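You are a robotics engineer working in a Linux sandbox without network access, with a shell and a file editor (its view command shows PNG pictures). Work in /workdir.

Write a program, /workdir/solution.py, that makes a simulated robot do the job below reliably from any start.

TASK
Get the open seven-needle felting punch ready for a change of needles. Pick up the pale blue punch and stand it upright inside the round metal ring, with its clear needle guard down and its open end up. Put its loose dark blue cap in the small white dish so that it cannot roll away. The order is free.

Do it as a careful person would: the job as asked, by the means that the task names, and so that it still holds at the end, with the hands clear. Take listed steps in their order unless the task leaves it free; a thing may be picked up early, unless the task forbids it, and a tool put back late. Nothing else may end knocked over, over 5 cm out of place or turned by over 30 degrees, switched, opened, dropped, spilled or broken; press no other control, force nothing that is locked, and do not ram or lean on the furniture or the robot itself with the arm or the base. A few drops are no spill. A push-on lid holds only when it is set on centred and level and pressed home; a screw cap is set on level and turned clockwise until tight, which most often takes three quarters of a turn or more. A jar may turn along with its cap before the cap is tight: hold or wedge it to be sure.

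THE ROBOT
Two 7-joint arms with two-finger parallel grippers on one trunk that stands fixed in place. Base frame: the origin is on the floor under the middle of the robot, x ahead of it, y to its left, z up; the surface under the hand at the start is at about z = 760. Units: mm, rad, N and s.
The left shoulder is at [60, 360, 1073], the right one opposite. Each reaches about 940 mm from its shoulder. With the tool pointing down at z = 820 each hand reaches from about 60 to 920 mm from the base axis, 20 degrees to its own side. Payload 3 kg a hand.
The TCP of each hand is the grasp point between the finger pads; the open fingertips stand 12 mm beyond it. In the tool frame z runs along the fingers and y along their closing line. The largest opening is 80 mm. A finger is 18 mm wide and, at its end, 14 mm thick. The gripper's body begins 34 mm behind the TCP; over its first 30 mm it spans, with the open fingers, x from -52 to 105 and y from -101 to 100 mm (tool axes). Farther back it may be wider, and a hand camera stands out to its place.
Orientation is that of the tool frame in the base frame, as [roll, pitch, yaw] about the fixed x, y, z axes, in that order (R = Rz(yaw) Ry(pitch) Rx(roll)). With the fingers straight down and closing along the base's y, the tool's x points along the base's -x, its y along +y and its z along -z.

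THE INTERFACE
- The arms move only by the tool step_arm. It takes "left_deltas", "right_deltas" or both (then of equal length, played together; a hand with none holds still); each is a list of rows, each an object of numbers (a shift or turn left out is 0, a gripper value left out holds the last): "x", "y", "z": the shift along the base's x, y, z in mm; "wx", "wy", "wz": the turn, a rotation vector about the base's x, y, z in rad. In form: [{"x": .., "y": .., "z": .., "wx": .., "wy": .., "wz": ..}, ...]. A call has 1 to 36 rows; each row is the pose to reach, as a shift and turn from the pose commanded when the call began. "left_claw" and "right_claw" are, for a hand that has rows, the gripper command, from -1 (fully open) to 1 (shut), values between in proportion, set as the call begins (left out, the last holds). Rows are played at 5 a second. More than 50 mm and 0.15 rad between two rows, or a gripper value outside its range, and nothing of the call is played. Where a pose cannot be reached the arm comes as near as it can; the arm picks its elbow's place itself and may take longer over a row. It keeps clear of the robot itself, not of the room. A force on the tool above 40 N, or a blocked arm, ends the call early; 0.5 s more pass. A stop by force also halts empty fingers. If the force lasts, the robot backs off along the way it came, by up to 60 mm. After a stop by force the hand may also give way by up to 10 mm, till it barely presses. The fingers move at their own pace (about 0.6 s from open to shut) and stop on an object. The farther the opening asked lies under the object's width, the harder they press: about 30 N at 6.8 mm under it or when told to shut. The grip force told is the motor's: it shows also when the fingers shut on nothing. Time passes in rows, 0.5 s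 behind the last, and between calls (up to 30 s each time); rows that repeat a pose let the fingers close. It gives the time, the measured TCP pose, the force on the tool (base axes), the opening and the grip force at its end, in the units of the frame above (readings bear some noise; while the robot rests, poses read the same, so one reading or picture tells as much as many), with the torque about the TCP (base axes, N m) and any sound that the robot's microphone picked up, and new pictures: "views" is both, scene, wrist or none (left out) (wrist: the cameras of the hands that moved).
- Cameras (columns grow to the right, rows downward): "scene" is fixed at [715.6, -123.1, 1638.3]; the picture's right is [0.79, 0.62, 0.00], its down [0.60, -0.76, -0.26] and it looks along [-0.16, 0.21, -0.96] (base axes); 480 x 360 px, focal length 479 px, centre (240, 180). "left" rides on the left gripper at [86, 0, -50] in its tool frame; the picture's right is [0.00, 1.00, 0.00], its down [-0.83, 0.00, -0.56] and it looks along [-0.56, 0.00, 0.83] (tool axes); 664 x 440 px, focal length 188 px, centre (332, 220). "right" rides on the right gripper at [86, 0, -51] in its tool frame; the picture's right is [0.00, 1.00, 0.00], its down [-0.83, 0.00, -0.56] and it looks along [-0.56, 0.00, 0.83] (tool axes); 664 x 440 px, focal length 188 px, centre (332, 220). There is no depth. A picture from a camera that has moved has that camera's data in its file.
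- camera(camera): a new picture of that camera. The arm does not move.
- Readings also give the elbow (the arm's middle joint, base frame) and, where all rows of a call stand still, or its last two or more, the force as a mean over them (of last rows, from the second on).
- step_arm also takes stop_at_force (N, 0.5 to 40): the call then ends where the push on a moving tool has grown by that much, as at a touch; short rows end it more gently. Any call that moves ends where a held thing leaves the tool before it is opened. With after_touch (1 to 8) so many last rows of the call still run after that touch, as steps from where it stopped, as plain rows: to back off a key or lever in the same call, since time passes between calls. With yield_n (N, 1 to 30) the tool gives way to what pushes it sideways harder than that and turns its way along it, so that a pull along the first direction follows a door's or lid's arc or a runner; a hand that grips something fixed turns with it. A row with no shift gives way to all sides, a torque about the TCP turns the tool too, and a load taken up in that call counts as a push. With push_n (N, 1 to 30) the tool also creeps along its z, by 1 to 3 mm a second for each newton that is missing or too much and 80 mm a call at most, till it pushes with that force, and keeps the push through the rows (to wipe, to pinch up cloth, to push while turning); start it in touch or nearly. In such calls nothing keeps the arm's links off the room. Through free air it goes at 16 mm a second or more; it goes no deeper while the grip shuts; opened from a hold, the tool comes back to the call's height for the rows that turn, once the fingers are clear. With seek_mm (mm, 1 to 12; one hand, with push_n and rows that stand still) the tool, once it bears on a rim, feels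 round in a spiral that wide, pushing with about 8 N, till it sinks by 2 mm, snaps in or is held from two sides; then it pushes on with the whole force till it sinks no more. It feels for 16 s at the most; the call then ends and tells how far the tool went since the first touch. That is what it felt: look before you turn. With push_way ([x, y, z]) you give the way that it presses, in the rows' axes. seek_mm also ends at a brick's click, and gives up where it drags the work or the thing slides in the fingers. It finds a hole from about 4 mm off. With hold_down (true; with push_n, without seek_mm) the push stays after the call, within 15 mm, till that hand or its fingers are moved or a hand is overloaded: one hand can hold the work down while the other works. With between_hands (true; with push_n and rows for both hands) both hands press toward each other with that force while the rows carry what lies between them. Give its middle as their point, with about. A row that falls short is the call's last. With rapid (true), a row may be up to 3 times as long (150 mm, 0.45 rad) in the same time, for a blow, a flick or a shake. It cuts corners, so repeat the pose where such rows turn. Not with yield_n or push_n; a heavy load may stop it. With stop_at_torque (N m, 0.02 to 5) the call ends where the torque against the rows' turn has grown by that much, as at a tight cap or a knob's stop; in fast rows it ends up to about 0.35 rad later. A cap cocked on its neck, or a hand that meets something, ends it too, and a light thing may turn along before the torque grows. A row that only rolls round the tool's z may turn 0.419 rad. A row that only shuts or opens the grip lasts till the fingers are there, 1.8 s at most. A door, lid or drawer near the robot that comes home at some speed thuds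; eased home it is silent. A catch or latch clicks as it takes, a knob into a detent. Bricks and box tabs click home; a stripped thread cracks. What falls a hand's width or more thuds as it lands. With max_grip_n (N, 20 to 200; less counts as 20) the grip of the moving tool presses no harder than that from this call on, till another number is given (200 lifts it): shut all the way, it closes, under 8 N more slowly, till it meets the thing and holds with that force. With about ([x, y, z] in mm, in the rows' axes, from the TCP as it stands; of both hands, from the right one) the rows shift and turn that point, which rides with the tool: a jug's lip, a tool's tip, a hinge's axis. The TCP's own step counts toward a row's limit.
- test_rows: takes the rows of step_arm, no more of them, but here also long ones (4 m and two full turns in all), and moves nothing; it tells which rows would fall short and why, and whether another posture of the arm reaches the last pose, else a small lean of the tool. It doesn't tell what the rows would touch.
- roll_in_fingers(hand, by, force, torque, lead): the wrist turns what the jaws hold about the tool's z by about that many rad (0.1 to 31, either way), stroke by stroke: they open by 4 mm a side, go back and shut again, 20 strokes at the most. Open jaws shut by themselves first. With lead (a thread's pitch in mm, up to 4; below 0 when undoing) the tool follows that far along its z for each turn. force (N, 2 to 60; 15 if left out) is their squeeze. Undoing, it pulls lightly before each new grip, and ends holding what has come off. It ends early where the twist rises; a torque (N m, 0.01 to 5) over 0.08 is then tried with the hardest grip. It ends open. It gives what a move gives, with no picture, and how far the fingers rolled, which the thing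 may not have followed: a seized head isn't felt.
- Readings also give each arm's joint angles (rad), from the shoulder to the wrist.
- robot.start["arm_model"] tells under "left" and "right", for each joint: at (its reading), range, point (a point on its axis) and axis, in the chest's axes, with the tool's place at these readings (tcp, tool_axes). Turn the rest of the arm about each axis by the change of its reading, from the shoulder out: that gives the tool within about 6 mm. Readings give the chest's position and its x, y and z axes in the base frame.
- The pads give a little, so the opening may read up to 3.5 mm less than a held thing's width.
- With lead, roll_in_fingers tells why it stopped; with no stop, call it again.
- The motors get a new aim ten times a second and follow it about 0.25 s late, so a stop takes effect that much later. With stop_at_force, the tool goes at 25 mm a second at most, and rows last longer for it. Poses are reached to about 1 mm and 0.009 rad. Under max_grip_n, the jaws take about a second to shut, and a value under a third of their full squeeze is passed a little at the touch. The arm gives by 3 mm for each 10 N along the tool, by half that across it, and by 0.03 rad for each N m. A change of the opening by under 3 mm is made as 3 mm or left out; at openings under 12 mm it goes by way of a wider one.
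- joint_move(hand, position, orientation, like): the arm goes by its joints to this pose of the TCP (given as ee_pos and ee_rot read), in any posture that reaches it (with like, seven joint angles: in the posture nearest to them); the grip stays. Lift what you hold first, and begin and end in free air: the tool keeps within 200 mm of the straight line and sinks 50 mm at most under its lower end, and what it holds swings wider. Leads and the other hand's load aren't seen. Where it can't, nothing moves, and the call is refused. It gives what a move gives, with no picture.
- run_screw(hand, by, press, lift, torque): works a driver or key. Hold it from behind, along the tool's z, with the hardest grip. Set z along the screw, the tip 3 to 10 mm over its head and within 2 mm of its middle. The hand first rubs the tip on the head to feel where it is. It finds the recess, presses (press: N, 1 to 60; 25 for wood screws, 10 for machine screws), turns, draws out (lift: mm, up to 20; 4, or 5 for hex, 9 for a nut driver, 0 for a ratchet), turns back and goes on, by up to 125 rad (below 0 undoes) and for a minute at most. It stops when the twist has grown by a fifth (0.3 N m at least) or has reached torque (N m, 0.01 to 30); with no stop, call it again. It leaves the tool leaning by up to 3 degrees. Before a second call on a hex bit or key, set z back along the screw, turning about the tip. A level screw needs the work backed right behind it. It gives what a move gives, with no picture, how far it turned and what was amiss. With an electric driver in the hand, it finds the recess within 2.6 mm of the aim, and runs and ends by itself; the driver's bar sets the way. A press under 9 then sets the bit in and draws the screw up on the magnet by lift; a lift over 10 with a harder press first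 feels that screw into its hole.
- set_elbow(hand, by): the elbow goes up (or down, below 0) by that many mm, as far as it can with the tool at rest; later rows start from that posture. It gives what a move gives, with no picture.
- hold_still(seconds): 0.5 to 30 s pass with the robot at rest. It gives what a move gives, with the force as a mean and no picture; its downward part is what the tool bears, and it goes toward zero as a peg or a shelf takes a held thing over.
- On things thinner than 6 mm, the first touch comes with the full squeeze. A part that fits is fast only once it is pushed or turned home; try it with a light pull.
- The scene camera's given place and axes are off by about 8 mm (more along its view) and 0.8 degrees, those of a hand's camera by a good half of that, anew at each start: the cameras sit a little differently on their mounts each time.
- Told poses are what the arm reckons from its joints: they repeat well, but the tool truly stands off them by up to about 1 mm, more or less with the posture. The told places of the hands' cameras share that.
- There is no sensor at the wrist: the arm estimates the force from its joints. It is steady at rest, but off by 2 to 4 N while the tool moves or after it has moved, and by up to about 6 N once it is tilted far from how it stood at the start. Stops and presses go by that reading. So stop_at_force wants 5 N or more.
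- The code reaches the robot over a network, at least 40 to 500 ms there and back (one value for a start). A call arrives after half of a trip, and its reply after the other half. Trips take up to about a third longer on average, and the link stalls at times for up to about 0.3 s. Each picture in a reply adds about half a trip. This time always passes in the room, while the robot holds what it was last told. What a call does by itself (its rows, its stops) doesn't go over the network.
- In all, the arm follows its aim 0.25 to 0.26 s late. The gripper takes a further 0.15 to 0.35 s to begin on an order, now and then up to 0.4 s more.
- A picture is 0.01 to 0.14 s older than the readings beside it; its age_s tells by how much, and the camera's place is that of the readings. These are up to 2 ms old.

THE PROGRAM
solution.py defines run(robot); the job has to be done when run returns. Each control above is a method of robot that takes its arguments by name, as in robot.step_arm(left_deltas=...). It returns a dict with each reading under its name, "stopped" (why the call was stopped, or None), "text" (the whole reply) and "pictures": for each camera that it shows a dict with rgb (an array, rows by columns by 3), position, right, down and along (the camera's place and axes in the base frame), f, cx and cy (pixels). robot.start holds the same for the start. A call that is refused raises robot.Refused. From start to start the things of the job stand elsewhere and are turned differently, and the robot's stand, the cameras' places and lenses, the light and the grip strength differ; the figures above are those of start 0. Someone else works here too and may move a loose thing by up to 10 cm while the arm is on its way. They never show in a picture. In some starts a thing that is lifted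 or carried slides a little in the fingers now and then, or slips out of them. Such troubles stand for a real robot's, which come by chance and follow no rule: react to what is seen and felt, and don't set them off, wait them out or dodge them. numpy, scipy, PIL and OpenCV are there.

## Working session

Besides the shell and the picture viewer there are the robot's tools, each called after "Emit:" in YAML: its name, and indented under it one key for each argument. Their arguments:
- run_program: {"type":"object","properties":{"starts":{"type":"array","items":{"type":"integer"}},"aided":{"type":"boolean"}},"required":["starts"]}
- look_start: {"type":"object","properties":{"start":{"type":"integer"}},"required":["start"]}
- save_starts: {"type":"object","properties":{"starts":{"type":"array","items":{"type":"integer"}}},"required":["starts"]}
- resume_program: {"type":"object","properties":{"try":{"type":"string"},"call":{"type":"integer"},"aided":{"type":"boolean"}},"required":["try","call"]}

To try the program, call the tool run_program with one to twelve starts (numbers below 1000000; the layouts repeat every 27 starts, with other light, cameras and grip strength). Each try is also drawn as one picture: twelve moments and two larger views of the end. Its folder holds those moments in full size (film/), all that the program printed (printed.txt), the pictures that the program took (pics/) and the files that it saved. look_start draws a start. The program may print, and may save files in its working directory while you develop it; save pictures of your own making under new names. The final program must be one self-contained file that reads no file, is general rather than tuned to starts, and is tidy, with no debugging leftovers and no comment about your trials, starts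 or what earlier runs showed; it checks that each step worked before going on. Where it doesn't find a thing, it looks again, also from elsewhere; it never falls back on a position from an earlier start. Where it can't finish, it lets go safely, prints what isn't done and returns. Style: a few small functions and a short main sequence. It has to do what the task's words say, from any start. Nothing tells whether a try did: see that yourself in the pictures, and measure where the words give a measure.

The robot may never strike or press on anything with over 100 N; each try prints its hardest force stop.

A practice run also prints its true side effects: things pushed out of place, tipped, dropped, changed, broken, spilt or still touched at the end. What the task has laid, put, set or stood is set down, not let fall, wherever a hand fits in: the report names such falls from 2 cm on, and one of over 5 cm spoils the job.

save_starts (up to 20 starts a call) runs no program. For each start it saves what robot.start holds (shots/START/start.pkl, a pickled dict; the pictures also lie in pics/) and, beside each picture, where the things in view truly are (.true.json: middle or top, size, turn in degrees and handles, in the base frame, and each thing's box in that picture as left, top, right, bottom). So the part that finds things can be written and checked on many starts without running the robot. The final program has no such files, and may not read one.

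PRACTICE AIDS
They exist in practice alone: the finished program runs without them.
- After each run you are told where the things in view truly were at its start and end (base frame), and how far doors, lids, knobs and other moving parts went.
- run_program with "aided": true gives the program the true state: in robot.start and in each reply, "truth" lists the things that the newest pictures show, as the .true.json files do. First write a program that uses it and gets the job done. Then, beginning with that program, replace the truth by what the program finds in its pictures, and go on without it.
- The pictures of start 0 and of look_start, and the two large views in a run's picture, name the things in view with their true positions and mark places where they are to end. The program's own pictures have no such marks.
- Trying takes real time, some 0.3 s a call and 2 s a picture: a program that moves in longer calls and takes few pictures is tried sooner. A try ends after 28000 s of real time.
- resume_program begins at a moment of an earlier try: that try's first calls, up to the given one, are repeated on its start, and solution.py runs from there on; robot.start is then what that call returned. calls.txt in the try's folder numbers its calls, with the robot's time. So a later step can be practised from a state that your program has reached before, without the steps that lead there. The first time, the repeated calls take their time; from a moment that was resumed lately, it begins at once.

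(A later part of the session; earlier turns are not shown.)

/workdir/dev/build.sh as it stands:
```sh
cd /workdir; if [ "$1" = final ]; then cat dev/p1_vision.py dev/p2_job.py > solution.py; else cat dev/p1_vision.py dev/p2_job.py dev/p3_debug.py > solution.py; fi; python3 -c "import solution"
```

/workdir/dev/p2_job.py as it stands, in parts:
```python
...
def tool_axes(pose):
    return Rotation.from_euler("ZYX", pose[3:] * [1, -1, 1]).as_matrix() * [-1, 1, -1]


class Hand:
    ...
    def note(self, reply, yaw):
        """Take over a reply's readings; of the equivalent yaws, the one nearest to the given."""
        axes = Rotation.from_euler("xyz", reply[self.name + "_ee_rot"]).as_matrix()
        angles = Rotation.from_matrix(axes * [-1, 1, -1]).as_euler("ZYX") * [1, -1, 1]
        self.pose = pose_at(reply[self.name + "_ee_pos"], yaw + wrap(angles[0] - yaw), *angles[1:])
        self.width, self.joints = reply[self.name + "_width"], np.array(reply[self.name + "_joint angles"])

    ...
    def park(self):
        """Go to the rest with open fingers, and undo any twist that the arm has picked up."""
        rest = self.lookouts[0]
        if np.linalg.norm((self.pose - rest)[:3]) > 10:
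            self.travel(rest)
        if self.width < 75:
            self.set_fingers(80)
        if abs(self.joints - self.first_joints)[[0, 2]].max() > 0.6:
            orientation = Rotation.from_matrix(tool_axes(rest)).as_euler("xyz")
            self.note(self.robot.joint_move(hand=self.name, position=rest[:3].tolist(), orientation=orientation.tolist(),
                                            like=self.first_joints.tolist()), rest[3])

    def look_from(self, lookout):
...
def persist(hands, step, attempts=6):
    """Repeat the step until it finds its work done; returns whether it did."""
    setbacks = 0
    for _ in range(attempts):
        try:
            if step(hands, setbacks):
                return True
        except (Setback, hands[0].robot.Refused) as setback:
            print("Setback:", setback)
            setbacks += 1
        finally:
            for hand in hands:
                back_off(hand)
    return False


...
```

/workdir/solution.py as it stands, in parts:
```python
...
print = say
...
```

Emit:
run_program:
  starts: [22,14,8,10,17]
  aided: true

```text
start 22: the program ran to its end; ended at 263 s after 135 calls; force stops 0; side effects: punch cap was let fall 2 cm into its place; picture: runs/014_start22/film.png
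truly, at the start (base frame, mm): seven-needle felting punch middle [794.0, 19.0, 786.0], turned 36.0 degrees; round felting mould top [591.0, 350.0, 759.0], turned -132.0 degrees; punch cap middle [739.0, -126.0, 775.0], turned -85.0 degrees; sorting dish middle [441.0, -156.0, 772.0], turned 177.0 degrees; wooden holder handle middle [763.0, -99.0, 773.0], turned -90.0 degrees; white foam block middle [777.0, -252.0, 770.0]; slim wooden needle holder middle [763.0, -80.0, 766.0], turned 89.0 degrees; round felting mould middle [591.0, 350.0, 769.0], turned -132.0 degrees; wooden three-needle holder middle [795.0, -99.0, 773.0], turned -90.0 degrees; leather thumb guard middle [809.0, -136.0, 764.0]; folded pipe cleaner middle [872.0, -194.0, 809.0]; leather finger guard middle [838.0, -132.0, 766.0]; red wool scrap middle [870.0, -213.0, 786.0]; pink wool curl middle [882.0, -227.0, 789.0]; painted bowl middle [881.0, -199.0, 784.0], turned -90.0 degrees; plum wool scrap middle [897.0, -187.0, 789.0]
truly, at the end (base frame, mm): seven-needle felting punch middle [592.0, 344.0, 821.0], turned -9.0 degrees; round felting mould top [591.0, 350.0, 759.0], turned -132.0 degrees; punch cap middle [425.0, -154.0, 778.0], turned -82.0 degrees; sorting dish middle [441.0, -156.0, 772.0], turned 177.0 degrees; guard lock collar middle [592.0, 345.0, 789.0], turned to 0.0 degrees (shut 0.0, open 60.0); clear needle guard middle [592.0, 344.0, 776.0], slid to -0.0 (shut 0.0, open 22.0); round felting mould middle [591.0, 350.0, 769.0], turned -132.0 degrees; lilac wool tuft middle [717.0, 500.0, 771.0]; white foam block middle [777.0, -252.0, 770.0]; yellow wool tuft middle [771.0, 430.0, 769.0]
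truly, parts that move: clear needle guard slides from 0 (shut) to 22 (open) mm: -0 at the start, -0 to 0.3 on the way, -0 at the end; guard lock collar turns from 0 (shut) to 60 (open) degrees: -0 at the start, -0 to -0 on the way, 0 at the end; kitchen scale tare button slides from 0 (shut) to 2 (open) mm: -0 at the start, -0 to -0 on the way, -0 at the end
  !! injected drop lay_in_dish/move [array([ 474.9, -157.7,  820.3])]
Setback: what was held has slipped out
Done: the cap is in the dish, the punch stands in the ring

start 14: the program ran to its end; ended at 378 s after 188 calls; force stops 0; side effects: none; picture: runs/014_start14/film.png
truly, at the start (base frame, mm): seven-needle felting punch middle [794.0, 19.0, 786.0], turned 36.0 degrees; round felting mould top [558.0, 158.0, 759.0], turned -17.0 degrees; punch cap middle [739.0, -126.0, 775.0], turned -85.0 degrees; sorting dish middle [482.0, -35.0, 772.0], turned -98.0 degrees; round felting mould middle [558.0, 158.0, 769.0], turned -17.0 degrees; clear needle guard middle [768.0, 55.0, 786.0], slid to -0.0 (shut 0.0, open 22.0); guard lock collar middle [776.0, 45.0, 786.0], turned to -0.0 degrees (shut 0.0, open 60.0); yellow wool tuft middle [771.0, 430.0, 769.0]; lilac wool tuft middle [717.0, 500.0, 771.0]; white foam block middle [777.0, -252.0, 770.0]; wooden holder handle middle [763.0, -99.0, 773.0], turned -90.0 degrees; felting pad middle [833.0, 16.0, 766.0]; square shade card middle [874.0, 62.0, 772.0], its own corners [[811.0, 64.0, 772.0], [876.0, 0.0, 772.0], [936.0, 60.0, 772.0], [871.0, 125.0, 772.0]], 100% lying open; slim wooden needle holder middle [763.0, -80.0, 766.0], turned 89.0 degrees; brown wool tuft middle [841.0, 467.0, 771.0]; wooden three-needle holder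 middle [795.0, -99.0, 773.0], turned -90.0 degrees
truly, at the end (base frame, mm): seven-needle felting punch middle [559.0, 158.0, 821.0], turned 62.0 degrees; round felting mould top [558.0, 158.0, 759.0], turned -17.0 degrees; punch cap middle [481.0, -38.0, 778.0], turned -90.0 degrees; sorting dish middle [482.0, -35.0, 772.0], turned -98.0 degrees; guard lock collar middle [558.0, 158.0, 789.0], turned to 0.0 degrees (shut 0.0, open 60.0); clear needle guard middle [559.0, 158.0, 776.0], slid to -0.0 (shut 0.0, open 22.0); round felting mould middle [558.0, 158.0, 769.0], turned -17.0 degrees; lilac wool tuft middle [717.0, 500.0, 771.0]; white foam block middle [777.0, -252.0, 770.0]; yellow wool tuft middle [771.0, 430.0, 769.0]
truly, parts that move: clear needle guard slides from 0 (shut) to 22 (open) mm: -0 at the start, -0 to 1 on the way, -0 at the end; guard lock collar turns from 0 (shut) to 60 (open) degrees: -0 at the start, -0 to -0 on the way, 0 at the end; kitchen scale tare button slides from 0 (shut) to 2 (open) mm: -0 at the start, -0 to -0 on the way, -0 at the end
  !! injected drop sight_vessel/move [array([648.1, 291.9, 864.4])]
Setback: what was held has slipped out
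Done: the cap is in the dish, the punch stands in the ring

start 8: the program ran to its end; ended at 369 s after 200 calls; force stops 0; side effects: none; picture: runs/014_start8/film.png
truly, at the start (base frame, mm): seven-needle felting punch middle [844.0, -31.0, 786.0], turned 36.0 degrees; round felting mould top [507.0, 217.0, 759.0], turned -108.0 degrees; punch cap middle [789.0, -177.0, 775.0], turned -85.0 degrees; sorting dish middle [628.0, -405.0, 772.0], turned 82.0 degrees; round felting mould middle [507.0, 217.0, 769.0], turned -108.0 degrees; clear needle guard middle [818.0, 5.0, 786.0], slid to -0.0 (shut 0.0, open 22.0); guard lock collar middle [826.0, -5.0, 786.0], turned to -0.0 degrees (shut 0.0, open 60.0); yellow wool tuft middle [821.0, 380.0, 769.0]; lilac wool tuft middle [767.0, 450.0, 771.0]; white foam block middle [827.0, -303.0, 770.0]; felting pad middle [883.0, -34.0, 766.0]; square shade card middle [924.0, 12.0, 772.0], its own corners [[861.0, 14.0, 772.0], [926.0, -50.0, 772.0], [986.0, 10.0, 772.0], [921.0, 74.0, 772.0]], 100% lying open; brown wool tuft middle [891.0, 417.0, 771.0]
truly, at the end (base frame, mm): seven-needle felting punch middle [507.0, 217.0, 821.0], turned -2.0 degrees; round felting mould top [507.0, 217.0, 759.0], turned -108.0 degrees; punch cap middle [627.0, -405.0, 778.0], turned -90.0 degrees; sorting dish middle [628.0, -405.0, 772.0], turned 83.0 degrees; clear needle guard middle [507.0, 217.0, 776.0], slid to -0.0 (shut 0.0, open 22.0); round felting mould middle [507.0, 217.0, 769.0], turned -108.0 degrees; lilac wool tuft middle [767.0, 450.0, 771.0]
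truly, parts that move: clear needle guard slides from 0 (shut) to 22 (open) mm: -0 at the start, -0 to -0 on the way, -0 at the end; guard lock collar turns from 0 (shut) to 60 (open) degrees: -0 at the start, -0 to -0 on the way, 0 at the end; kitchen scale tare button slides from 0 (shut) to 2 (open) mm: -0 at the start, -0 to -0 on the way, -0 at the end
  !! injected drop carry_over_ring/move [array([647.1, 282.6, 818.5])]
Setback: what was held has slipped out
Done: the cap is in the dish, the punch stands in the ring

start 10: the program ran to its end; ended at 264 s after 134 calls; force stops 0; side effects: none; picture: runs/014_start10/film.png
truly, at the start (base frame, mm): seven-needle felting punch middle [744.0, 69.0, 786.0], turned 36.0 degrees; round felting mould top [502.0, 281.0, 759.0], turned 38.0 degrees; punch cap middle [689.0, -77.0, 775.0], turned -85.0 degrees; sorting dish middle [469.0, -179.0, 772.0], turned -69.0 degrees; round felting mould middle [502.0, 281.0, 769.0], turned 38.0 degrees; white foam block middle [727.0, -203.0, 770.0]; yellow wool tuft middle [721.0, 480.0, 769.0]; leaf-printed paper sheet middle [796.0, -233.0, 761.0], its own corners [[648.0, -97.0, 761.0], [621.0, -331.0, 761.0], [944.0, -369.0, 761.0], [971.0, -135.0, 761.0]], 100% lying open; tea-stained paper sheet middle [796.0, -232.0, 760.0], its own corners [[647.0, -98.0, 760.0], [622.0, -331.0, 760.0], [946.0, -366.0, 760.0], [970.0, -132.0, 760.0]], 100% lying open; folded pipe cleaner middle [822.0, -144.0, 809.0]; lilac wool tuft middle [668.0, 550.0, 771.0]; red wool scrap middle [820.0, -163.0, 786.0]; pink wool curl middle [832.0, -178.0, 789.0]; wooden holder handle middle [713.0, -49.0, 773.0], turned -90.0 degrees; leather thumb guard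 middle [759.0, -87.0, 764.0]; clear needle guard middle [718.0, 105.0, 786.0], slid to -0.0 (shut 0.0, open 22.0)
truly, at the end (base frame, mm): seven-needle felting punch middle [502.0, 282.0, 821.0], turned -27.0 degrees; round felting mould top [502.0, 281.0, 759.0], turned 38.0 degrees; punch cap middle [466.0, -180.0, 779.0], turned -89.0 degrees; sorting dish middle [469.0, -179.0, 772.0], turned -69.0 degrees; guard lock collar middle [502.0, 282.0, 789.0], turned to 0.0 degrees (shut 0.0, open 60.0); clear needle guard middle [502.0, 282.0, 776.0], slid to -0.0 (shut 0.0, open 22.0); round felting mould middle [502.0, 281.0, 769.0], turned 38.0 degrees; white foam block middle [727.0, -203.0, 770.0]; yellow wool tuft middle [721.0, 480.0, 769.0]; lilac wool tuft middle [668.0, 550.0, 771.0]
truly, parts that move: clear needle guard slides from 0 (shut) to 22 (open) mm: -0 at the start, -0 to 0.9 on the way, -0 at the end; guard lock collar turns from 0 (shut) to 60 (open) degrees: -0 at the start, -0 to -0 on the way, 0 at the end; kitchen scale tare button slides from 0 (shut) to 2 (open) mm: -0 at the start, -0 to -0 on the way, -0 at the end
Done: the cap is in the dish, the punch stands in the ring

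start 17: the program ran to its end; ended at 350 s after 160 calls; force stops 0; side effects: none; picture: runs/014_start17/film.png
truly, at the start (base frame, mm): seven-needle felting punch middle [794.0, 19.0, 786.0], turned 36.0 degrees; round felting mould top [756.0, 276.0, 759.0], turned -176.0 degrees; punch cap middle [739.0, -126.0, 775.0], turned -85.0 degrees; sorting dish middle [644.0, 18.0, 772.0], turned -169.0 degrees; white foam block middle [777.0, -252.0, 770.0]; round felting mould middle [756.0, 276.0, 769.0], turned -176.0 degrees; wooden holder handle middle [763.0, -99.0, 773.0], turned -90.0 degrees; clear needle guard middle [768.0, 55.0, 786.0], slid to -0.0 (shut 0.0, open 22.0); slim wooden needle holder middle [763.0, -80.0, 766.0], turned 89.0 degrees; folded pipe cleaner middle [872.0, -194.0, 809.0]; leather thumb guard middle [809.0, -136.0, 764.0]; guard lock collar middle [776.0, 45.0, 786.0], turned to -0.0 degrees (shut 0.0, open 60.0); wooden three-needle holder middle [795.0, -99.0, 773.0], turned -90.0 degrees; leaf-printed paper sheet middle [846.0, -283.0, 761.0], its own corners [[698.0, -147.0, 761.0], [671.0, -381.0, 761.0], [994.0, -418.0, 761.0], [1021.0, -185.0, 761.0]], 100% lying open; tea-stained paper sheet middle [846.0, -281.0, 760.0], its own corners [[697.0, -147.0, 760.0], [672.0, -381.0, 760.0], [996.0, -415.0, 760.0], [1020.0, -182.0, 760.0]], 100% lying open; red wool scrap middle [870.0, -213.0, 786.0]
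truly, at the end (base frame, mm): seven-needle felting punch middle [756.0, 277.0, 821.0], turned 6.0 degrees; round felting mould top [756.0, 276.0, 759.0], turned -176.0 degrees; punch cap middle [643.0, 18.0, 778.0], turned -90.0 degrees; sorting dish middle [644.0, 18.0, 772.0], turned -169.0 degrees; clear needle guard middle [756.0, 277.0, 776.0], slid to -0.0 (shut 0.0, open 22.0); round felting mould middle [756.0, 276.0, 769.0], turned -176.0 degrees; lilac wool tuft middle [717.0, 500.0, 771.0]; white foam block middle [777.0, -252.0, 770.0]; yellow wool tuft middle [771.0, 430.0, 769.0]
truly, parts that move: clear needle guard slides from 0 (shut) to 22 (open) mm: -0 at the start, -0 to -0 on the way, -0 at the end; guard lock collar turns from 0 (shut) to 60 (open) degrees: -0 at the start, -0 to -0 on the way, 0 at the end; kitchen scale tare button slides from 0 (shut) to 2 (open) mm: -0 at the start, -0 to -0 on the way, -0 at the end
Done: the cap is in the dish, the punch stands in the ring
```

```bash
cd /workdir; grep -h "~ score" runs/014_start*/trace.txt | cut -c1-24 | tr -s ' ' | tr '\n' ';'; echo; python3 - <<'E'
p='/workdir/dev/p2_job.py';s=open(p).read()
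def rep(a,b):
    global s
    assert s.count(a)==1,(s.count(a),a)
    s=s.replace(a,b)
rep('''            orientation = Rotation.from_matrix(tool_axes(rest)).as_euler("xyz")
            self.note(self.robot.joint_move(hand=self.name, position=rest[:3].tolist(), orientation=orientation.tolist(),
                                            like=self.first_joints.tolist()), rest[3])
''','''            angles = Rotation.from_matrix(tool_axes(rest)).as_euler("xyz")
            reply = self.robot.joint_move(hand=self.name, position=rest[:3].tolist(), orientation=angles.tolist(),
                                          like=self.first_joints.tolist())
            self.note(reply, rest[3])
''')
rep('''        except (Setback, hands[0].robot.Refused) as setback:''','''        except (Setback, ValueError, hands[0].robot.Refused) as setback:''')
open(p,'w').write(s)
E
sh dev/build.sh final; awk 'length>120{print FILENAME": "FNR": "length}' solution.py; wc -l solution.py; python3 -m pyflakes solution.py 2>&1 | head; python3 - <<'E'
import ast,re
s=open('/workdir/solution.py').read();t=ast.parse(s)
names=[n.name for n in ast.walk(t) if isinstance(n,(ast.FunctionDef,ast.ClassDef))]+[x.id for n in t.body if isinstance(n,ast.Assign) for tt in n.targets for x in ast.walk(tt) if isinstance(x,ast.Name)]
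print([n for n in names if len(re.findall(r'\b'+n+r'\b',s))<2])
E
grep -c "= search" runs/014_start17/trace.txt; grep "look_from/travel" runs/014_start17/trace.txt | cut -c1-110
```

```text
 ~ score dish 0.69 [ 4; ~ score ring 0.89 [50; ~ score dish 0.81 [48; ~ score ring 0.88 [55; ~ score dish 0.75 [64; ~ score ring 0.87 [75; ~ score dish 0.76 [ 4; ~ score ring 0.87 [59; ~ score dish 0.75 [ 6; ~ score ring 0.91 [50;
937 solution.py
python3.13: No module named pyflakes
[]
7
19 t46 l search/look_from/travel/move [ 640.  200. 1020.] q [ 0.4  0.2 -0.1  1.9  0.   1.  -0.3] w 79.9 Fz 0.3
22 t52 r search/look_from/travel/move [ 639. -200. 1020.] q [ 0.4  0.2 -0.1  1.9  0.   1.  -0.3] w 79.9 Fz -1.
55 t121 l search/look_from/travel/move [ 640.  200. 1020.] q [ 0.4  0.2 -0.2  1.9  0.   1.  -0.3] w 79.9 Fz -0
58 t128 r search/look_from/travel/move [ 640. -200. 1019.] q [ 0.5  0.2 -0.2  1.9  0.1  1.  -0.3] w 79.7 Fz -1
75 t164 l search/look_from/travel/move [ 640.  200. 1020.] q [ 0.7  0.2 -0.4  1.9  0.1  1.  -0.3] w 79.9 Fz 1.
78 t170 r search/look_from/travel/move [ 640. -200. 1020.] q [ 0.5  0.2 -0.2  1.9  0.1  1.  -0.3] w 79.7 Fz -0
143 t311 l search/look_from/travel/move [ 640.  200. 1020.] q [ 0.4  0.2 -0.1  1.9  0.   1.  -0.2] w 79.7 Fz 0
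146 t318 r search/look_from/travel/move [ 640. -200. 1020.] q [ 0.5  0.2 -0.2  1.9  0.1  1.  -0.3] w 79.7 Fz -
```

Emit:
run_program:
  starts: [1026,1027,1028,1029,1030,1031,1032,1033,1034,1035,1036,1037]

```text
start 1026: the program ran to its end; ended at 375 s after 195 calls; force stops 0; side effects: none; picture: runs/015_start1026/film.png
truly, at the start (base frame, mm): seven-needle felting punch middle [744.0, 19.0, 786.0], turned 36.0 degrees; round felting mould top [744.0, 192.0, 759.0], turned 75.0 degrees; punch cap middle [689.0, -126.0, 775.0], turned -85.0 degrees; sorting dish middle [524.0, -15.0, 772.0], turned 80.0 degrees; wooden holder handle middle [713.0, -99.0, 773.0], turned -90.0 degrees; slim wooden needle holder middle [713.0, -80.0, 766.0], turned 89.0 degrees; white foam block middle [727.0, -252.0, 770.0]; wooden three-needle holder middle [745.0, -99.0, 773.0], turned -90.0 degrees; round felting mould middle [744.0, 192.0, 769.0], turned 75.0 degrees; leather thumb guard middle [759.0, -136.0, 764.0]; folded pipe cleaner middle [822.0, -194.0, 809.0]; clear needle guard middle [718.0, 55.0, 786.0], slid to -0.0 (shut 0.0, open 22.0); leather finger guard middle [788.0, -132.0, 766.0]; guard lock collar middle [726.0, 45.0, 786.0], turned to -0.0 degrees (shut 0.0, open 60.0); red wool scrap middle [820.0, -213.0, 786.0]; long felting needle middle [848.0, -109.0, 810.0], turned -76.0 degrees
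truly, at the end (base frame, mm): seven-needle felting punch middle [744.0, 191.0, 821.0], turned -1.0 degrees; round felting mould top [744.0, 192.0, 759.0], turned 75.0 degrees; punch cap middle [521.0, -16.0, 778.0], turned -90.0 degrees; sorting dish middle [524.0, -15.0, 772.0], turned 80.0 degrees; lilac wool tuft middle [667.0, 500.0, 771.0]; white foam block middle [727.0, -252.0, 770.0]; yellow wool tuft middle [721.0, 430.0, 769.0]; clear needle guard middle [744.0, 191.0, 776.0], slid to -0.0 (shut 0.0, open 22.0); round felting mould middle [744.0, 192.0, 769.0], turned 75.0 degrees
truly, parts that move: clear needle guard slides from 0 (shut) to 22 (open) mm: -0 at the start, -0 to 0.9 on the way, -0 at the end; guard lock collar turns from 0 (shut) to 60 (open) degrees: -0 at the start, -0 to -0 on the way, 0 at the end; kitchen scale tare button slides from 0 (shut) to 2 (open) mm: -0 at the start, -0 to -0 on the way, -0 at the end
Setback: the punch has slid askew in the fingers
Done: the cap is in the dish, the punch stands in the ring

start 1027: the program ran to its end; ended at 253 s after 134 calls; force stops 0; side effects: none; picture: runs/015_start1027/film.png
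truly, at the start (base frame, mm): seven-needle felting punch middle [744.0, -31.0, 786.0], turned 36.0 degrees; round felting mould top [365.0, 154.0, 759.0], turned -180.0 degrees; punch cap middle [689.0, -177.0, 775.0], turned -85.0 degrees; sorting dish middle [415.0, 22.0, 772.0], turned 23.0 degrees; wooden holder handle middle [713.0, -149.0, 773.0], turned -90.0 degrees; slim wooden needle holder middle [713.0, -130.0, 766.0], turned 89.0 degrees; wooden three-needle holder middle [745.0, -149.0, 773.0], turned -90.0 degrees; white foam block middle [727.0, -303.0, 770.0]; leather thumb guard middle [759.0, -187.0, 764.0]; folded pipe cleaner middle [822.0, -244.0, 809.0]; leather finger guard middle [788.0, -182.0, 766.0]; red wool scrap middle [820.0, -263.0, 786.0]; guard lock collar middle [726.0, -5.0, 786.0], turned to -0.0 degrees (shut 0.0, open 60.0); painted bowl middle [831.0, -250.0, 784.0], turned -90.0 degrees; clear needle guard middle [718.0, 5.0, 786.0], slid to -0.0 (shut 0.0, open 22.0); plum wool scrap middle [846.0, -237.0, 789.0]
truly, at the end (base frame, mm): seven-needle felting punch middle [366.0, 153.0, 821.0], turned -53.0 degrees; round felting mould top [365.0, 154.0, 759.0], turned -180.0 degrees; punch cap middle [414.0, 21.0, 778.0], turned -90.0 degrees; sorting dish middle [415.0, 22.0, 772.0], turned 23.0 degrees; guard lock collar middle [366.0, 153.0, 789.0], turned to 0.0 degrees (shut 0.0, open 60.0); clear needle guard middle [366.0, 153.0, 776.0], slid to -0.0 (shut 0.0, open 22.0); round felting mould middle [365.0, 154.0, 769.0], turned -180.0 degrees; lilac wool tuft middle [667.0, 450.0, 771.0]; yellow wool tuft middle [721.0, 380.0, 769.0]; white foam block middle [727.0, -303.0, 770.0]; tool drawer middle [549.0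, 370.0, 664.0], slid to 0.0 (shut 0.0, open 300.0); wooden holder handle middle [713.0, -149.0, 773.0], turned -90.0 degrees; slim wooden needle holder middle [713.0, -130.0, 766.0], turned 89.0 degrees; notions drawer middle [549.0, -470.0, 664.0], slid to 0.0 (shut 0.0, open 300.0)
truly, parts that move: guard lock collar turns from 0 (shut) to 60 (open) degrees: -0 at the start, -0 to -0 on the way, 0 at the end; clear needle guard slides from 0 (shut) to 22 (open) mm: -0 at the start, -0 to 0.6 on the way, -0 at the end; kitchen scale tare button slides from 0 (shut) to 2 (open) mm: -0 at the start, -0 to -0 on the way, -0 at the end; tool drawer slides from 0 (shut) to 300 (open) mm: 0 at the start, 0 to 0 on the way, 0 at the end; notions drawer slides from 0 (shut) to 300 (open) mm: 0 at the start, 0 to 0 on the way, 0 at the end
Done: the cap is in the dish, the punch stands in the ring

start 1028: the program ran to its end; ended at 268 s after 136 calls; force stops 0; side effects: none; picture: runs/015_start1028/film.png
truly, at the start (base frame, mm): seven-needle felting punch middle [794.0, -31.0, 786.0], turned 36.0 degrees; round felting mould top [472.0, 41.0, 759.0], turned 47.0 degrees; punch cap middle [739.0, -177.0, 775.0], turned -85.0 degrees; sorting dish middle [512.0, -330.0, 772.0], turned 166.0 degrees; kitchen scale tare button middle [714.0, 535.0, 779.0], slid to -0.0 (shut 0.0, open 2.0); white foam block middle [777.0, -303.0, 770.0]; lilac wool tuft middle [717.0, 450.0, 771.0]; wooden holder handle middle [763.0, -149.0, 773.0], turned -90.0 degrees; slim wooden needle holder middle [763.0, -130.0, 766.0], turned 89.0 degrees; wooden three-needle holder middle [795.0, -149.0, 773.0], turned -90.0 degrees; round felting mould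 middle [472.0, 41.0, 769.0], turned 47.0 degrees; leather thumb guard middle [809.0, -187.0, 764.0]; tool drawer middle [599.0, 370.0, 664.0], slid to 0.0 (shut 0.0, open 300.0); folded pipe cleaner middle [872.0, -244.0, 809.0]; kitchen scale middle [800.0, 590.0, 769.0], turned -90.0 degrees; leather finger guard middle [838.0, -182.0, 766.0]
truly, at the end (base frame, mm): seven-needle felting punch middle [473.0, 43.0, 821.0], turned -47.0 degrees; round felting mould top [472.0, 41.0, 759.0], turned 47.0 degrees; punch cap middle [512.0, -330.0, 778.0], turned -90.0 degrees; sorting dish middle [512.0, -330.0, 772.0], turned 166.0 degrees; guard lock collar middle [473.0, 43.0, 789.0], turned to 0.0 degrees (shut 0.0, open 60.0); lilac wool tuft middle [717.0, 450.0, 771.0]; clear needle guard middle [473.0, 43.0, 776.0], slid to -0.0 (shut 0.0, open 22.0); round felting mould middle [472.0, 41.0, 769.0], turned 47.0 degrees; yellow wool tuft middle [771.0, 380.0, 769.0]; white foam block middle [777.0, -303.0, 770.0]
truly, parts that move: kitchen scale tare button slides from 0 (shut) to 2 (open) mm: -0 at the start, -0 to -0 on the way, -0 at the end; tool drawer slides from 0 (shut) to 300 (open) mm: 0 at the start, 0 to 0 on the way, 0 at the end; clear needle guard slides from 0 (shut) to 22 (open) mm: -0 at the start, -0 to 0.7 on the way, -0 at the end; guard lock collar turns from 0 (shut) to 60 (open) degrees: -0 at the start, -0 to -0 on the way, 0 at the end
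Done: the cap is in the dish, the punch stands in the ring

start 1029: the program ran to its end; ended at 249 s after 134 calls; force stops 0; side effects: none; picture: runs/015_start1029/film.png
truly, at the start (base frame, mm): seven-needle felting punch middle [744.0, 19.0, 786.0], turned 36.0 degrees; round felting mould top [532.0, 25.0, 759.0], turned 104.0 degrees; punch cap middle [689.0, -126.0, 775.0], turned -85.0 degrees; sorting dish middle [540.0, -131.0, 772.0], turned 175.0 degrees; round felting mould middle [532.0, 25.0, 769.0], turned 104.0 degrees; clear needle guard middle [718.0, 55.0, 786.0], slid to -0.0 (shut 0.0, open 22.0); guard lock collar middle [726.0, 45.0, 786.0], turned to -0.0 degrees (shut 0.0, open 60.0); white foam block middle [727.0, -252.0, 770.0]; wooden holder handle middle [713.0, -99.0, 773.0], turned -90.0 degrees; slim wooden needle holder middle [713.0, -80.0, 766.0], turned 89.0 degrees; wooden three-needle holder middle [745.0, -99.0, 773.0], turned -90.0 degrees; leather thumb guard middle [759.0, -136.0, 764.0]; felting pad middle [783.0, 16.0, 766.0]; folded pipe cleaner middle [822.0, -194.0, 809.0]; leaf-printed paper sheet middle [796.0, -283.0, 761.0], its own corners [[648.0, -147.0, 761.0], [621.0, -381.0, 761.0], [944.0, -418.0, 761.0], [971.0, -185.0, 761.0]], 100% lying open; tea-stained paper sheet middle [796.0, -281.0, 760.0], its own corners [[647.0, -147.0, 760.0], [622.0, -381.0, 760.0], [946.0, -415.0, 760.0], [970.0, -182.0, 760.0]], 100% lying open
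truly, at the end (base frame, mm): seven-needle felting punch middle [532.0, 26.0, 821.0], turned -37.0 degrees; round felting mould top [532.0, 25.0, 759.0], turned 104.0 degrees; punch cap middle [537.0, -131.0, 778.0], turned -90.0 degrees; sorting dish middle [540.0, -131.0, 772.0], turned 175.0 degrees; lilac wool tuft middle [667.0, 500.0, 771.0]; white foam block middle [727.0, -252.0, 770.0]; yellow wool tuft middle [721.0, 430.0, 769.0]; clear needle guard middle [532.0, 26.0, 776.0], slid to -0.0 (shut 0.0, open 22.0); round felting mould middle [532.0, 25.0, 769.0], turned 104.0 degrees
truly, parts that move: clear needle guard slides from 0 (shut) to 22 (open) mm: -0 at the start, -0 to -0 on the way, -0 at the end; guard lock collar turns from 0 (shut) to 60 (open) degrees: -0 at the start, -0 to -0 on the way, 0 at the end; kitchen scale tare button slides from 0 (shut) to 2 (open) mm: -0 at the start, -0 to -0 on the way, -0 at the end
Done: the cap is in the dish, the punch stands in the ring

start 1030: the program ran to its end; ended at 296 s after 136 calls; force stops 0; side effects: none; picture: runs/015_start1030/film.png
truly, at the start (base frame, mm): seven-needle felting punch middle [794.0, 19.0, 786.0], turned 36.0 degrees; round felting mould top [796.0, 207.0, 759.0], turned -11.0 degrees; punch cap middle [739.0, -126.0, 775.0], turned -85.0 degrees; sorting dish middle [482.0, -66.0, 772.0], turned 134.0 degrees; round felting mould middle [796.0, 207.0, 769.0], turned -11.0 degrees; clear needle guard middle [768.0, 55.0, 786.0], slid to -0.0 (shut 0.0, open 22.0); white foam block middle [777.0, -252.0, 770.0]; guard lock collar middle [776.0, 45.0, 786.0], turned to -0.0 degrees (shut 0.0, open 60.0); wooden holder handle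 middle [763.0, -99.0, 773.0], turned -90.0 degrees; slim wooden needle holder middle [763.0, -80.0, 766.0], turned 89.0 degrees; leather thumb guard middle [809.0, -136.0, 764.0]; folded pipe cleaner middle [872.0, -194.0, 809.0]; wooden three-needle holder middle [795.0, -99.0, 773.0], turned -90.0 degrees; yellow wool tuft middle [771.0, 430.0, 769.0]; leaf-printed paper sheet middle [846.0, -283.0, 761.0], its own corners [[698.0, -147.0, 761.0], [671.0, -381.0, 761.0], [994.0, -418.0, 761.0], [1021.0, -185.0, 761.0]], 100% lying open; tea-stained paper sheet middle [846.0, -281.0, 760.0], its own corners [[697.0, -147.0, 760.0], [672.0, -381.0, 760.0], [996.0, -415.0, 760.0], [1020.0, -182.0, 760.0]], 100% lying open
truly, at the end (base frame, mm): seven-needle felting punch middle [798.0, 203.0, 821.0], turned 7.0 degrees; round felting mould top [796.0, 207.0, 759.0], turned -11.0 degrees; punch cap middle [477.0, -66.0, 778.0], turned -90.0 degrees; sorting dish middle [482.0, -66.0, 772.0], turned 134.0 degrees; lilac wool tuft middle [717.0, 500.0, 771.0]; yellow wool tuft middle [771.0, 430.0, 769.0]; white foam block middle [777.0, -252.0, 770.0]
truly, parts that move: clear needle guard slides from 0 (shut) to 22 (open) mm: -0 at the start, -0 to 1.1 on the way, -0 at the end; guard lock collar turns from 0 (shut) to 60 (open) degrees: -0 at the start, -0 to -0 on the way, 0 at the end; kitchen scale tare button slides from 0 (shut) to 2 (open) mm: -0 at the start, -0 to -0 on the way, -0 at the end
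Done: the cap is in the dish, the punch stands in the ring

start 1031: the program ran to its end; ended at 269 s after 136 calls; force stops 0; side effects: none; picture: runs/015_start1031/film.png
truly, at the start (base frame, mm): seven-needle felting punch middle [794.0, 19.0, 786.0], turned 36.0 degrees; round felting mould top [673.0, 233.0, 759.0], turned 15.0 degrees; punch cap middle [739.0, -126.0, 775.0], turned -85.0 degrees; sorting dish middle [439.0, -201.0, 772.0], turned 161.0 degrees; round felting mould middle [673.0, 233.0, 769.0], turned 15.0 degrees; white foam block middle [777.0, -252.0, 770.0]; clear needle guard middle [768.0, 55.0, 786.0], slid to -0.0 (shut 0.0, open 22.0); guard lock collar middle [776.0, 45.0, 786.0], turned to -0.0 degrees (shut 0.0, open 60.0); wooden holder handle middle [763.0, -99.0, 773.0], turned -90.0 degrees; slim wooden needle holder middle [763.0, -80.0, 766.0], turned 89.0 degrees; leather thumb guard middle [809.0, -136.0, 764.0]; folded pipe cleaner middle [872.0, -194.0, 809.0]; yellow wool tuft middle [771.0, 430.0, 769.0]; wooden three-needle holder middle [795.0, -99.0, 773.0], turned -90.0 degrees; leaf-printed paper sheet middle [846.0, -283.0, 761.0], its own corners [[698.0, -147.0, 761.0], [671.0, -381.0, 761.0], [994.0, -418.0, 761.0], [1021.0, -185.0, 761.0]], 100% lying open; tea-stained paper sheet middle [846.0, -281.0, 760.0], its own corners [[697.0, -147.0, 760.0], [672.0, -381.0, 760.0], [996.0, -415.0, 760.0], [1020.0, -182.0, 760.0]], 100% lying open
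truly, at the end (base frame, mm): seven-needle felting punch middle [672.0, 233.0, 821.0], turned 26.0 degrees; round felting mould top [673.0, 233.0, 759.0], turned 15.0 degrees; punch cap middle [436.0, -202.0, 778.0], turned -90.0 degrees; sorting dish middle [439.0, -201.0, 772.0], turned 161.0 degrees; guard lock collar middle [672.0, 234.0, 789.0], turned to 0.0 degrees (shut 0.0, open 60.0); clear needle guard middle [672.0, 233.0, 776.0], slid to -0.0 (shut 0.0, open 22.0); round felting mould middle [673.0, 233.0, 769.0], turned 15.0 degrees; lilac wool tuft middle [717.0, 500.0, 771.0]; white foam block middle [777.0, -252.0, 770.0]; yellow wool tuft middle [771.0, 430.0, 769.0]
truly, parts that move: clear needle guard slides from 0 (shut) to 22 (open) mm: -0 at the start, -0 to -0 on the way, -0 at the end; guard lock collar turns from 0 (shut) to 60 (open) degrees: -0 at the start, -0 to -0 on the way, 0 at the end; kitchen scale tare button slides from 0 (shut) to 2 (open) mm: -0 at the start, -0 to -0 on the way, -0 at the end
Done: the cap is in the dish, the punch stands in the ring

start 1032: the program ran to its end; ended at 249 s after 140 calls; force stops 0; side effects: none; picture: runs/015_start1032/film.png
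truly, at the start (base frame, mm): seven-needle felting punch middle [794.0, -31.0, 786.0], turned 36.0 degrees; round felting mould top [424.0, 94.0, 759.0], turned -33.0 degrees; punch cap middle [739.0, -176.0, 775.0], turned -85.0 degrees; sorting dish middle [487.0, -295.0, 772.0], turned -174.0 degrees; round felting mould middle [424.0, 94.0, 769.0], turned -33.0 degrees; white foam block middle [777.0, -302.0, 770.0]; wooden holder handle middle [763.0, -149.0, 773.0], turned -90.0 degrees; slim wooden needle holder middle [763.0, -130.0, 766.0], turned 89.0 degrees; clear needle guard middle [768.0, 5.0, 786.0], slid to -0.0 (shut 0.0, open 22.0); wooden three-needle holder middle [795.0, -149.0, 773.0], turned -90.0 degrees; leather thumb guard middle [809.0, -186.0, 764.0]; guard lock collar middle [776.0, -5.0, 786.0], turned to -0.0 degrees (shut 0.0, open 60.0); notions drawer middle [599.0, -470.0, 664.0], slid to 0.0 (shut 0.0, open 300.0); folded pipe cleaner middle [872.0, -244.0, 809.0]; leaf-printed paper sheet middle [846.0, -333.0, 761.0], its own corners [[698.0, -197.0, 761.0], [671.0, -431.0, 761.0], [994.0, -468.0, 761.0], [1021.0, -235.0, 761.0]], 100% lying open; tea-stained paper sheet middle [846.0, -331.0, 760.0], its own corners [[697.0, -197.0, 760.0], [672.0, -431.0, 760.0], [996.0, -465.0, 760.0], [1020.0, -232.0, 760.0]], 100% lying open
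truly, at the end (base frame, mm): seven-needle felting punch middle [424.0, 93.0, 821.0], turned -52.0 degrees; round felting mould top [424.0, 94.0, 759.0], turned -33.0 degrees; punch cap middle [483.0, -295.0, 778.0], turned -90.0 degrees; sorting dish middle [487.0, -295.0, 772.0], turned -174.0 degrees; guard lock collar middle [424.0, 94.0, 789.0], turned to 0.0 degrees (shut 0.0, open 60.0); clear needle guard middle [424.0, 93.0, 776.0], slid to -0.0 (shut 0.0, open 22.0); round felting mould middle [424.0, 94.0, 769.0], turned -33.0 degrees; lilac wool tuft middle [717.0, 450.0, 771.0]; yellow wool tuft middle [771.0, 380.0, 769.0]; tool drawer middle [599.0, 370.0, 664.0], slid to 0.0 (shut 0.0, open 300.0); white foam block middle [777.0, -302.0, 770.0]
truly, parts that move: clear needle guard slides from 0 (shut) to 22 (open) mm: -0 at the start, -0 to 0.6 on the way, -0 at the end; guard lock collar turns from 0 (shut) to 60 (open) degrees: -0 at the start, -0 to -0 on the way, 0 at the end; notions drawer slides from 0 (shut) to 300 (open) mm: 0 at the start, 0 to 0 on the way, 0 at the end; tool drawer slides from 0 (shut) to 300 (open) mm: 0 at the start, 0 to 0 on the way, 0 at the end; kitchen scale tare button slides from 0 (shut) to 2 (open) mm: -0 at the start, -0 to -0 on the way, -0 at the end
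Done: the cap is in the dish, the punch stands in the ring

start 1033: the program ran to its end; ended at 254 s after 140 calls; force stops 0; side effects: none; picture: runs/015_start1033/film.png
truly, at the start (base frame, mm): seven-needle felting punch middle [794.0, -31.0, 786.0], turned 36.0 degrees; round felting mould top [671.0, -77.0, 759.0], turned -57.0 degrees; punch cap middle [739.0, -176.0, 775.0], turned -85.0 degrees; sorting dish middle [481.0, -410.0, 772.0], turned -125.0 degrees; kitchen scale tare button middle [714.0, 535.0, 779.0], slid to -0.0 (shut 0.0, open 2.0); lilac wool tuft middle [717.0, 450.0, 771.0]; tool drawer middle [599.0, 370.0, 664.0], slid to 0.0 (shut 0.0, open 300.0); white foam block middle [777.0, -302.0, 770.0]; kitchen scale middle [800.0, 590.0, 769.0], turned -90.0 degrees; yellow wool tuft middle [771.0, 380.0, 769.0]
truly, at the end (base frame, mm): seven-needle felting punch middle [670.0, -75.0, 821.0], turned -17.0 degrees; round felting mould top [671.0, -77.0, 759.0], turned -57.0 degrees; punch cap middle [479.0, -411.0, 778.0], turned -90.0 degrees; sorting dish middle [481.0, -410.0, 772.0], turned -125.0 degrees; lilac wool tuft middle [717.0, 450.0, 771.0]; yellow wool tuft middle [771.0, 380.0, 769.0]; white foam block middle [777.0, -302.0, 770.0]; kitchen scale tare button middle [714.0, 535.0, 779.0], slid to -0.0 (shut 0.0, open 2.0); round felting mould middle [671.0, -77.0, 769.0], turned -57.0 degrees
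truly, parts that move: kitchen scale tare button slides from 0 (shut) to 2 (open) mm: -0 at the start, -0 to -0 on the way, -0 at the end; tool drawer slides from 0 (shut) to 300 (open) mm: 0 at the start, 0 to 0 on the way, 0 at the end; clear needle guard slides from 0 (shut) to 22 (open) mm: -0 at the start, -0 to -0 on the way, -0 at the end; guard lock collar turns from 0 (shut) to 60 (open) degrees: -0 at the start, -0 to -0 on the way, 0 at the end
Done: the cap is in the dish, the punch stands in the ring

start 1034: the program ran to its end; ended at 262 s after 148 calls; force stops 0; side effects: none; picture: runs/015_start1034/film.png
truly, at the start (base frame, mm): seven-needle felting punch middle [844.0, -31.0, 786.0], turned 36.0 degrees; round felting mould top [507.0, 217.0, 759.0], turned -108.0 degrees; punch cap middle [789.0, -176.0, 775.0], turned -85.0 degrees; sorting dish middle [628.0, -405.0, 772.0], turned 83.0 degrees; round felting mould middle [507.0, 217.0, 769.0], turned -108.0 degrees; clear needle guard middle [818.0, 5.0, 786.0], slid to -0.0 (shut 0.0, open 22.0); guard lock collar middle [826.0, -5.0, 786.0], turned to -0.0 degrees (shut 0.0, open 60.0); white foam block middle [827.0, -302.0, 770.0]; wooden holder handle middle [813.0, -149.0, 773.0], turned -90.0 degrees; slim wooden needle holder middle [813.0, -130.0, 766.0], turned 89.0 degrees; yellow wool tuft middle [821.0, 380.0, 769.0]; wooden three-needle holder middle [845.0, -149.0, 773.0], turned -90.0 degrees; lilac wool tuft middle [767.0, 450.0, 771.0]; leather thumb guard middle [859.0, -186.0, 764.0]
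truly, at the end (base frame, mm): seven-needle felting punch middle [509.0, 222.0, 821.0], turned -32.0 degrees; round felting mould top [507.0, 217.0, 759.0], turned -108.0 degrees; punch cap middle [627.0, -405.0, 778.0], turned -90.0 degrees; sorting dish middle [628.0, -405.0, 772.0], turned 82.0 degrees; guard lock collar middle [509.0, 222.0, 789.0], turned to 0.0 degrees (shut 0.0, open 60.0); clear needle guard middle [509.0, 222.0, 776.0], slid to -0.0 (shut 0.0, open 22.0); round felting mould middle [507.0, 217.0, 769.0], turned -108.0 degrees; lilac wool tuft middle [767.0, 450.0, 771.0]
truly, parts that move: clear needle guard slides from 0 (shut) to 22 (open) mm: -0 at the start, -0 to 0.9 on the way, -0 at the end; guard lock collar turns from 0 (shut) to 60 (open) degrees: -0 at the start, -0 to -0 on the way, 0 at the end; kitchen scale tare button slides from 0 (shut) to 2 (open) mm: -0 at the start, -0 to -0 on the way, -0 at the end
Done: the cap is in the dish, the punch stands in the ring

start 1035: the program ran to its end; ended at 268 s after 138 calls; force stops 0; side effects: none; picture: runs/015_start1035/film.png
truly, at the start (base frame, mm): seven-needle felting punch middle [794.0, -31.0, 786.0], turned 36.0 degrees; round felting mould top [750.0, 184.0, 759.0], turned 41.0 degrees; punch cap middle [739.0, -177.0, 775.0], turned -85.0 degrees; sorting dish middle [626.0, -94.0, 772.0], turned -43.0 degrees; white foam block middle [777.0, -303.0, 770.0]; wooden holder handle middle [763.0, -149.0, 773.0], turned -90.0 degrees; slim wooden needle holder middle [763.0, -130.0, 766.0], turned 89.0 degrees; wooden three-needle holder middle [795.0, -149.0, 773.0], turned -90.0 degrees; leather thumb guard middle [809.0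, -187.0, 764.0]; folded pipe cleaner middle [872.0, -244.0, 809.0]; leather finger guard middle [838.0, -182.0, 766.0]; red wool scrap middle [870.0, -263.0, 786.0]; leaf-printed paper sheet middle [846.0, -333.0, 761.0], its own corners [[698.0, -197.0, 761.0], [671.0, -431.0, 761.0], [994.0, -469.0, 761.0], [1021.0, -235.0, 761.0]], 100% lying open; tea-stained paper sheet middle [846.0, -332.0, 760.0], its own corners [[697.0, -198.0, 760.0], [672.0, -431.0, 760.0], [996.0, -466.0, 760.0], [1020.0, -232.0, 760.0]], 100% lying open; coral wool scrap middle [868.0, -249.0, 771.0]; pink wool curl middle [882.0, -278.0, 789.0]
truly, at the end (base frame, mm): seven-needle felting punch middle [750.0, 181.0, 821.0], turned -22.0 degrees; round felting mould top [750.0, 184.0, 759.0], turned 41.0 degrees; punch cap middle [622.0, -94.0, 778.0], turned -90.0 degrees; sorting dish middle [626.0, -94.0, 772.0], turned -43.0 degrees; lilac wool tuft middle [717.0, 450.0, 771.0]; yellow wool tuft middle [771.0, 380.0, 769.0]; white foam block middle [777.0, -303.0, 770.0]; clear needle guard middle [750.0, 181.0, 776.0], slid to -0.0 (shut 0.0, open 22.0); round felting mould middle [750.0, 184.0, 769.0], turned 41.0 degrees
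truly, parts that move: kitchen scale tare button slides from 0 (shut) to 2 (open) mm: -0 at the start, -0 to -0 on the way, -0 at the end; clear needle guard slides from 0 (shut) to 22 (open) mm: -0 at the start, -0 to 1.3 on the way, -0 at the end; guard lock collar turns from 0 (shut) to 60 (open) degrees: -0 at the start, -0 to -0 on the way, 0 at the end
Done: the cap is in the dish, the punch stands in the ring

start 1036: the program ran to its end; ended at 254 s after 134 calls; force stops 0; side effects: none; picture: runs/015_start1036/film.png
truly, at the start (base frame, mm): seven-needle felting punch middle [744.0, 69.0, 786.0], turned 36.0 degrees; round felting mould top [502.0, 281.0, 759.0], turned 38.0 degrees; punch cap middle [689.0, -77.0, 775.0], turned -85.0 degrees; sorting dish middle [469.0, -179.0, 772.0], turned -69.0 degrees; round felting mould middle [502.0, 281.0, 769.0], turned 38.0 degrees; clear needle guard middle [718.0, 105.0, 786.0], slid to -0.0 (shut 0.0, open 22.0); guard lock collar middle [726.0, 95.0, 786.0], turned to -0.0 degrees (shut 0.0, open 60.0); yellow wool tuft middle [721.0, 480.0, 769.0]; white foam block middle [727.0, -203.0, 770.0]; square shade card middle [824.0, 112.0, 772.0], its own corners [[761.0, 114.0, 772.0], [826.0, 50.0, 772.0], [886.0, 110.0, 772.0], [821.0, 174.0, 772.0]], 100% lying open; lilac wool tuft middle [668.0, 550.0, 771.0]; felting pad middle [783.0, 66.0, 766.0]; brown wool tuft middle [791.0, 517.0, 771.0]; folded pipe cleaner middle [822.0, -144.0, 809.0]; leaf-printed paper sheet middle [796.0, -233.0, 761.0], its own corners [[648.0, -97.0, 761.0], [621.0, -331.0, 761.0], [944.0, -369.0, 761.0], [971.0, -135.0, 761.0]], 100% lying open; tea-stained paper sheet middle [796.0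, -232.0, 760.0], its own corners [[647.0, -98.0, 760.0], [622.0, -331.0, 760.0], [946.0, -366.0, 760.0], [970.0, -132.0, 760.0]], 100% lying open
truly, at the end (base frame, mm): seven-needle felting punch middle [501.0, 283.0, 821.0], turned -27.0 degrees; round felting mould top [502.0, 281.0, 759.0], turned 38.0 degrees; punch cap middle [467.0, -180.0, 779.0], turned -90.0 degrees; sorting dish middle [469.0, -179.0, 772.0], turned -69.0 degrees; guard lock collar middle [502.0, 284.0, 789.0], turned to 0.0 degrees (shut 0.0, open 60.0); clear needle guard middle [501.0, 283.0, 776.0], slid to -0.0 (shut 0.0, open 22.0); round felting mould middle [502.0, 281.0, 769.0], turned 38.0 degrees; white foam block middle [727.0, -203.0, 770.0]; yellow wool tuft middle [721.0, 480.0, 769.0]; lilac wool tuft middle [668.0, 550.0, 771.0]
truly, parts that move: clear needle guard slides from 0 (shut) to 22 (open) mm: -0 at the start, -0 to -0 on the way, -0 at the end; guard lock collar turns from 0 (shut) to 60 (open) degrees: -0 at the start, -0 to -0 on the way, 0 at the end; kitchen scale tare button slides from 0 (shut) to 2 (open) mm: -0 at the start, -0 to -0 on the way, -0 at the end
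Done: the cap is in the dish, the punch stands in the ring

start 1037: the program ran to its end; ended at 397 s after 195 calls; force stops 0; side effects: none; picture: runs/015_start1037/film.png
truly, at the start (base frame, mm): seven-needle felting punch middle [794.0, 19.0, 786.0], turned 36.0 degrees; round felting mould top [762.0, 195.0, 759.0], turned -132.0 degrees; punch cap middle [739.0, -126.0, 775.0], turned -85.0 degrees; sorting dish middle [569.0, -111.0, 772.0], turned -92.0 degrees; round felting mould middle [762.0, 195.0, 769.0], turned -132.0 degrees; clear needle guard middle [768.0, 55.0, 786.0], slid to -0.0 (shut 0.0, open 22.0); guard lock collar middle [776.0, 45.0, 786.0], turned to -0.0 degrees (shut 0.0, open 60.0); white foam block middle [777.0, -252.0, 770.0]; wooden holder handle middle [763.0, -99.0, 773.0], turned -90.0 degrees; yellow wool tuft middle [771.0, 430.0, 769.0]; folded pipe cleaner middle [872.0, -194.0, 809.0]; slim wooden needle holder middle [763.0, -80.0, 766.0], turned 89.0 degrees; wooden three-needle holder middle [795.0, -99.0, 773.0], turned -90.0 degrees; leather thumb guard middle [809.0, -136.0, 764.0]; red wool scrap middle [870.0, -213.0, 786.0]; felting pad middle [833.0, 16.0, 766.0]
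truly, at the end (base frame, mm): seven-needle felting punch middle [761.0, 196.0, 821.0], turned 2.0 degrees; round felting mould top [762.0, 195.0, 759.0], turned -132.0 degrees; punch cap middle [566.0, -115.0, 778.0], turned -90.0 degrees; sorting dish middle [569.0, -111.0, 772.0], turned -93.0 degrees; lilac wool tuft middle [717.0, 500.0, 771.0]; clear needle guard middle [761.0, 196.0, 776.0], slid to -0.0 (shut 0.0, open 22.0); yellow wool tuft middle [771.0, 430.0, 769.0]; white foam block middle [777.0, -252.0, 770.0]; round felting mould middle [762.0, 195.0, 769.0], turned -132.0 degrees
truly, parts that move: clear needle guard slides from 0 (shut) to 22 (open) mm: -0 at the start, -0 to 0.7 on the way, -0 at the end; guard lock collar turns from 0 (shut) to 60 (open) degrees: -0 at the start, -0 to -0 on the way, 0 at the end; kitchen scale tare button slides from 0 (shut) to 2 (open) mm: -0 at the start, -0 to -0 on the way, -0 at the end
Setback: the punch has slid askew in the fingers
Done: the cap is in the dish, the punch stands in the ring
```

```bash
cd /workdir; cp solution.py dev/solution_v15.py; ls runs/015_start1026 runs/015_start1026/film; ls runs/015_start1026/pics | grep png | tr '\n' ' '; grep -n "camera" runs/015_start1026/calls.txt | sed -n 20,40p | cut -c1-80
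```

```text
runs/015_start1026:
calls.txt
film
film.png
pics
printed.txt
solution.py

runs/015_start1026/film:
00_0s.png
01_19s.png
02_43s.png
03_62s.png
04_87s.png
05_105s.png
06_133s.png
07_163s.png
08_212s.png
09_254s.png
10_316s.png
11_375s.png
000_left.png 000_right.png 000_scene.png 003_left.png 006_left.png 010_left.png 013_right.png 016_right.png 020_right.png 022_left.png 024_right.png 027_right.png 029_right.png 035_right.png 050_right.png 062_left.png 063_right.png 066_right.png 068_right.png 071_left.png 072_right.png 074_left.png 077_left.png 079_left.png 080_right.png 084_left.png 087_left.png 093_left.png 108_left.png 110_left.png 116_left.png 120_left.png 124_left.png 127_left.png 130_left.png 143_left.png 144_right.png 146_left.png 148_left.png 152_left.png 153_right.png 156_left.png 158_left.png 164_left.png 177_left.png 180_left.png 185_left.png 190_left.png 193_left.png 196_left.png 199_left.png 202_left.png 211_left.png 212_right.png 214_left.png 216_left.png 218_left.png 219_right.png 222_right.png 224_right.png 226_left.png 227_right.png 229_left.png 231_left.png 59:59 112.6 s camera
61:61 117.7 s camera
62:62 117.8 s camera
65:65 123.5 s camera
67:67 126.0 s camera
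72:72 133.4 s camera
84:84 162.8 s camera
86:86 165.3 s camera
91:91 173.8 s camera
95:95 180.9 s camera
98:98 188.6 s camera
101:101 192.3 s camera
103:103 196.2 s camera
114:114 227.0 s camera
115:115 227.1 s camera
117:117 230.9 s camera
119:119 233.5 s camera
122:122 239.2 s camera
123:123 239.4 s camera
126:126 243.9 s camera
128:128 246.4 s camera
```

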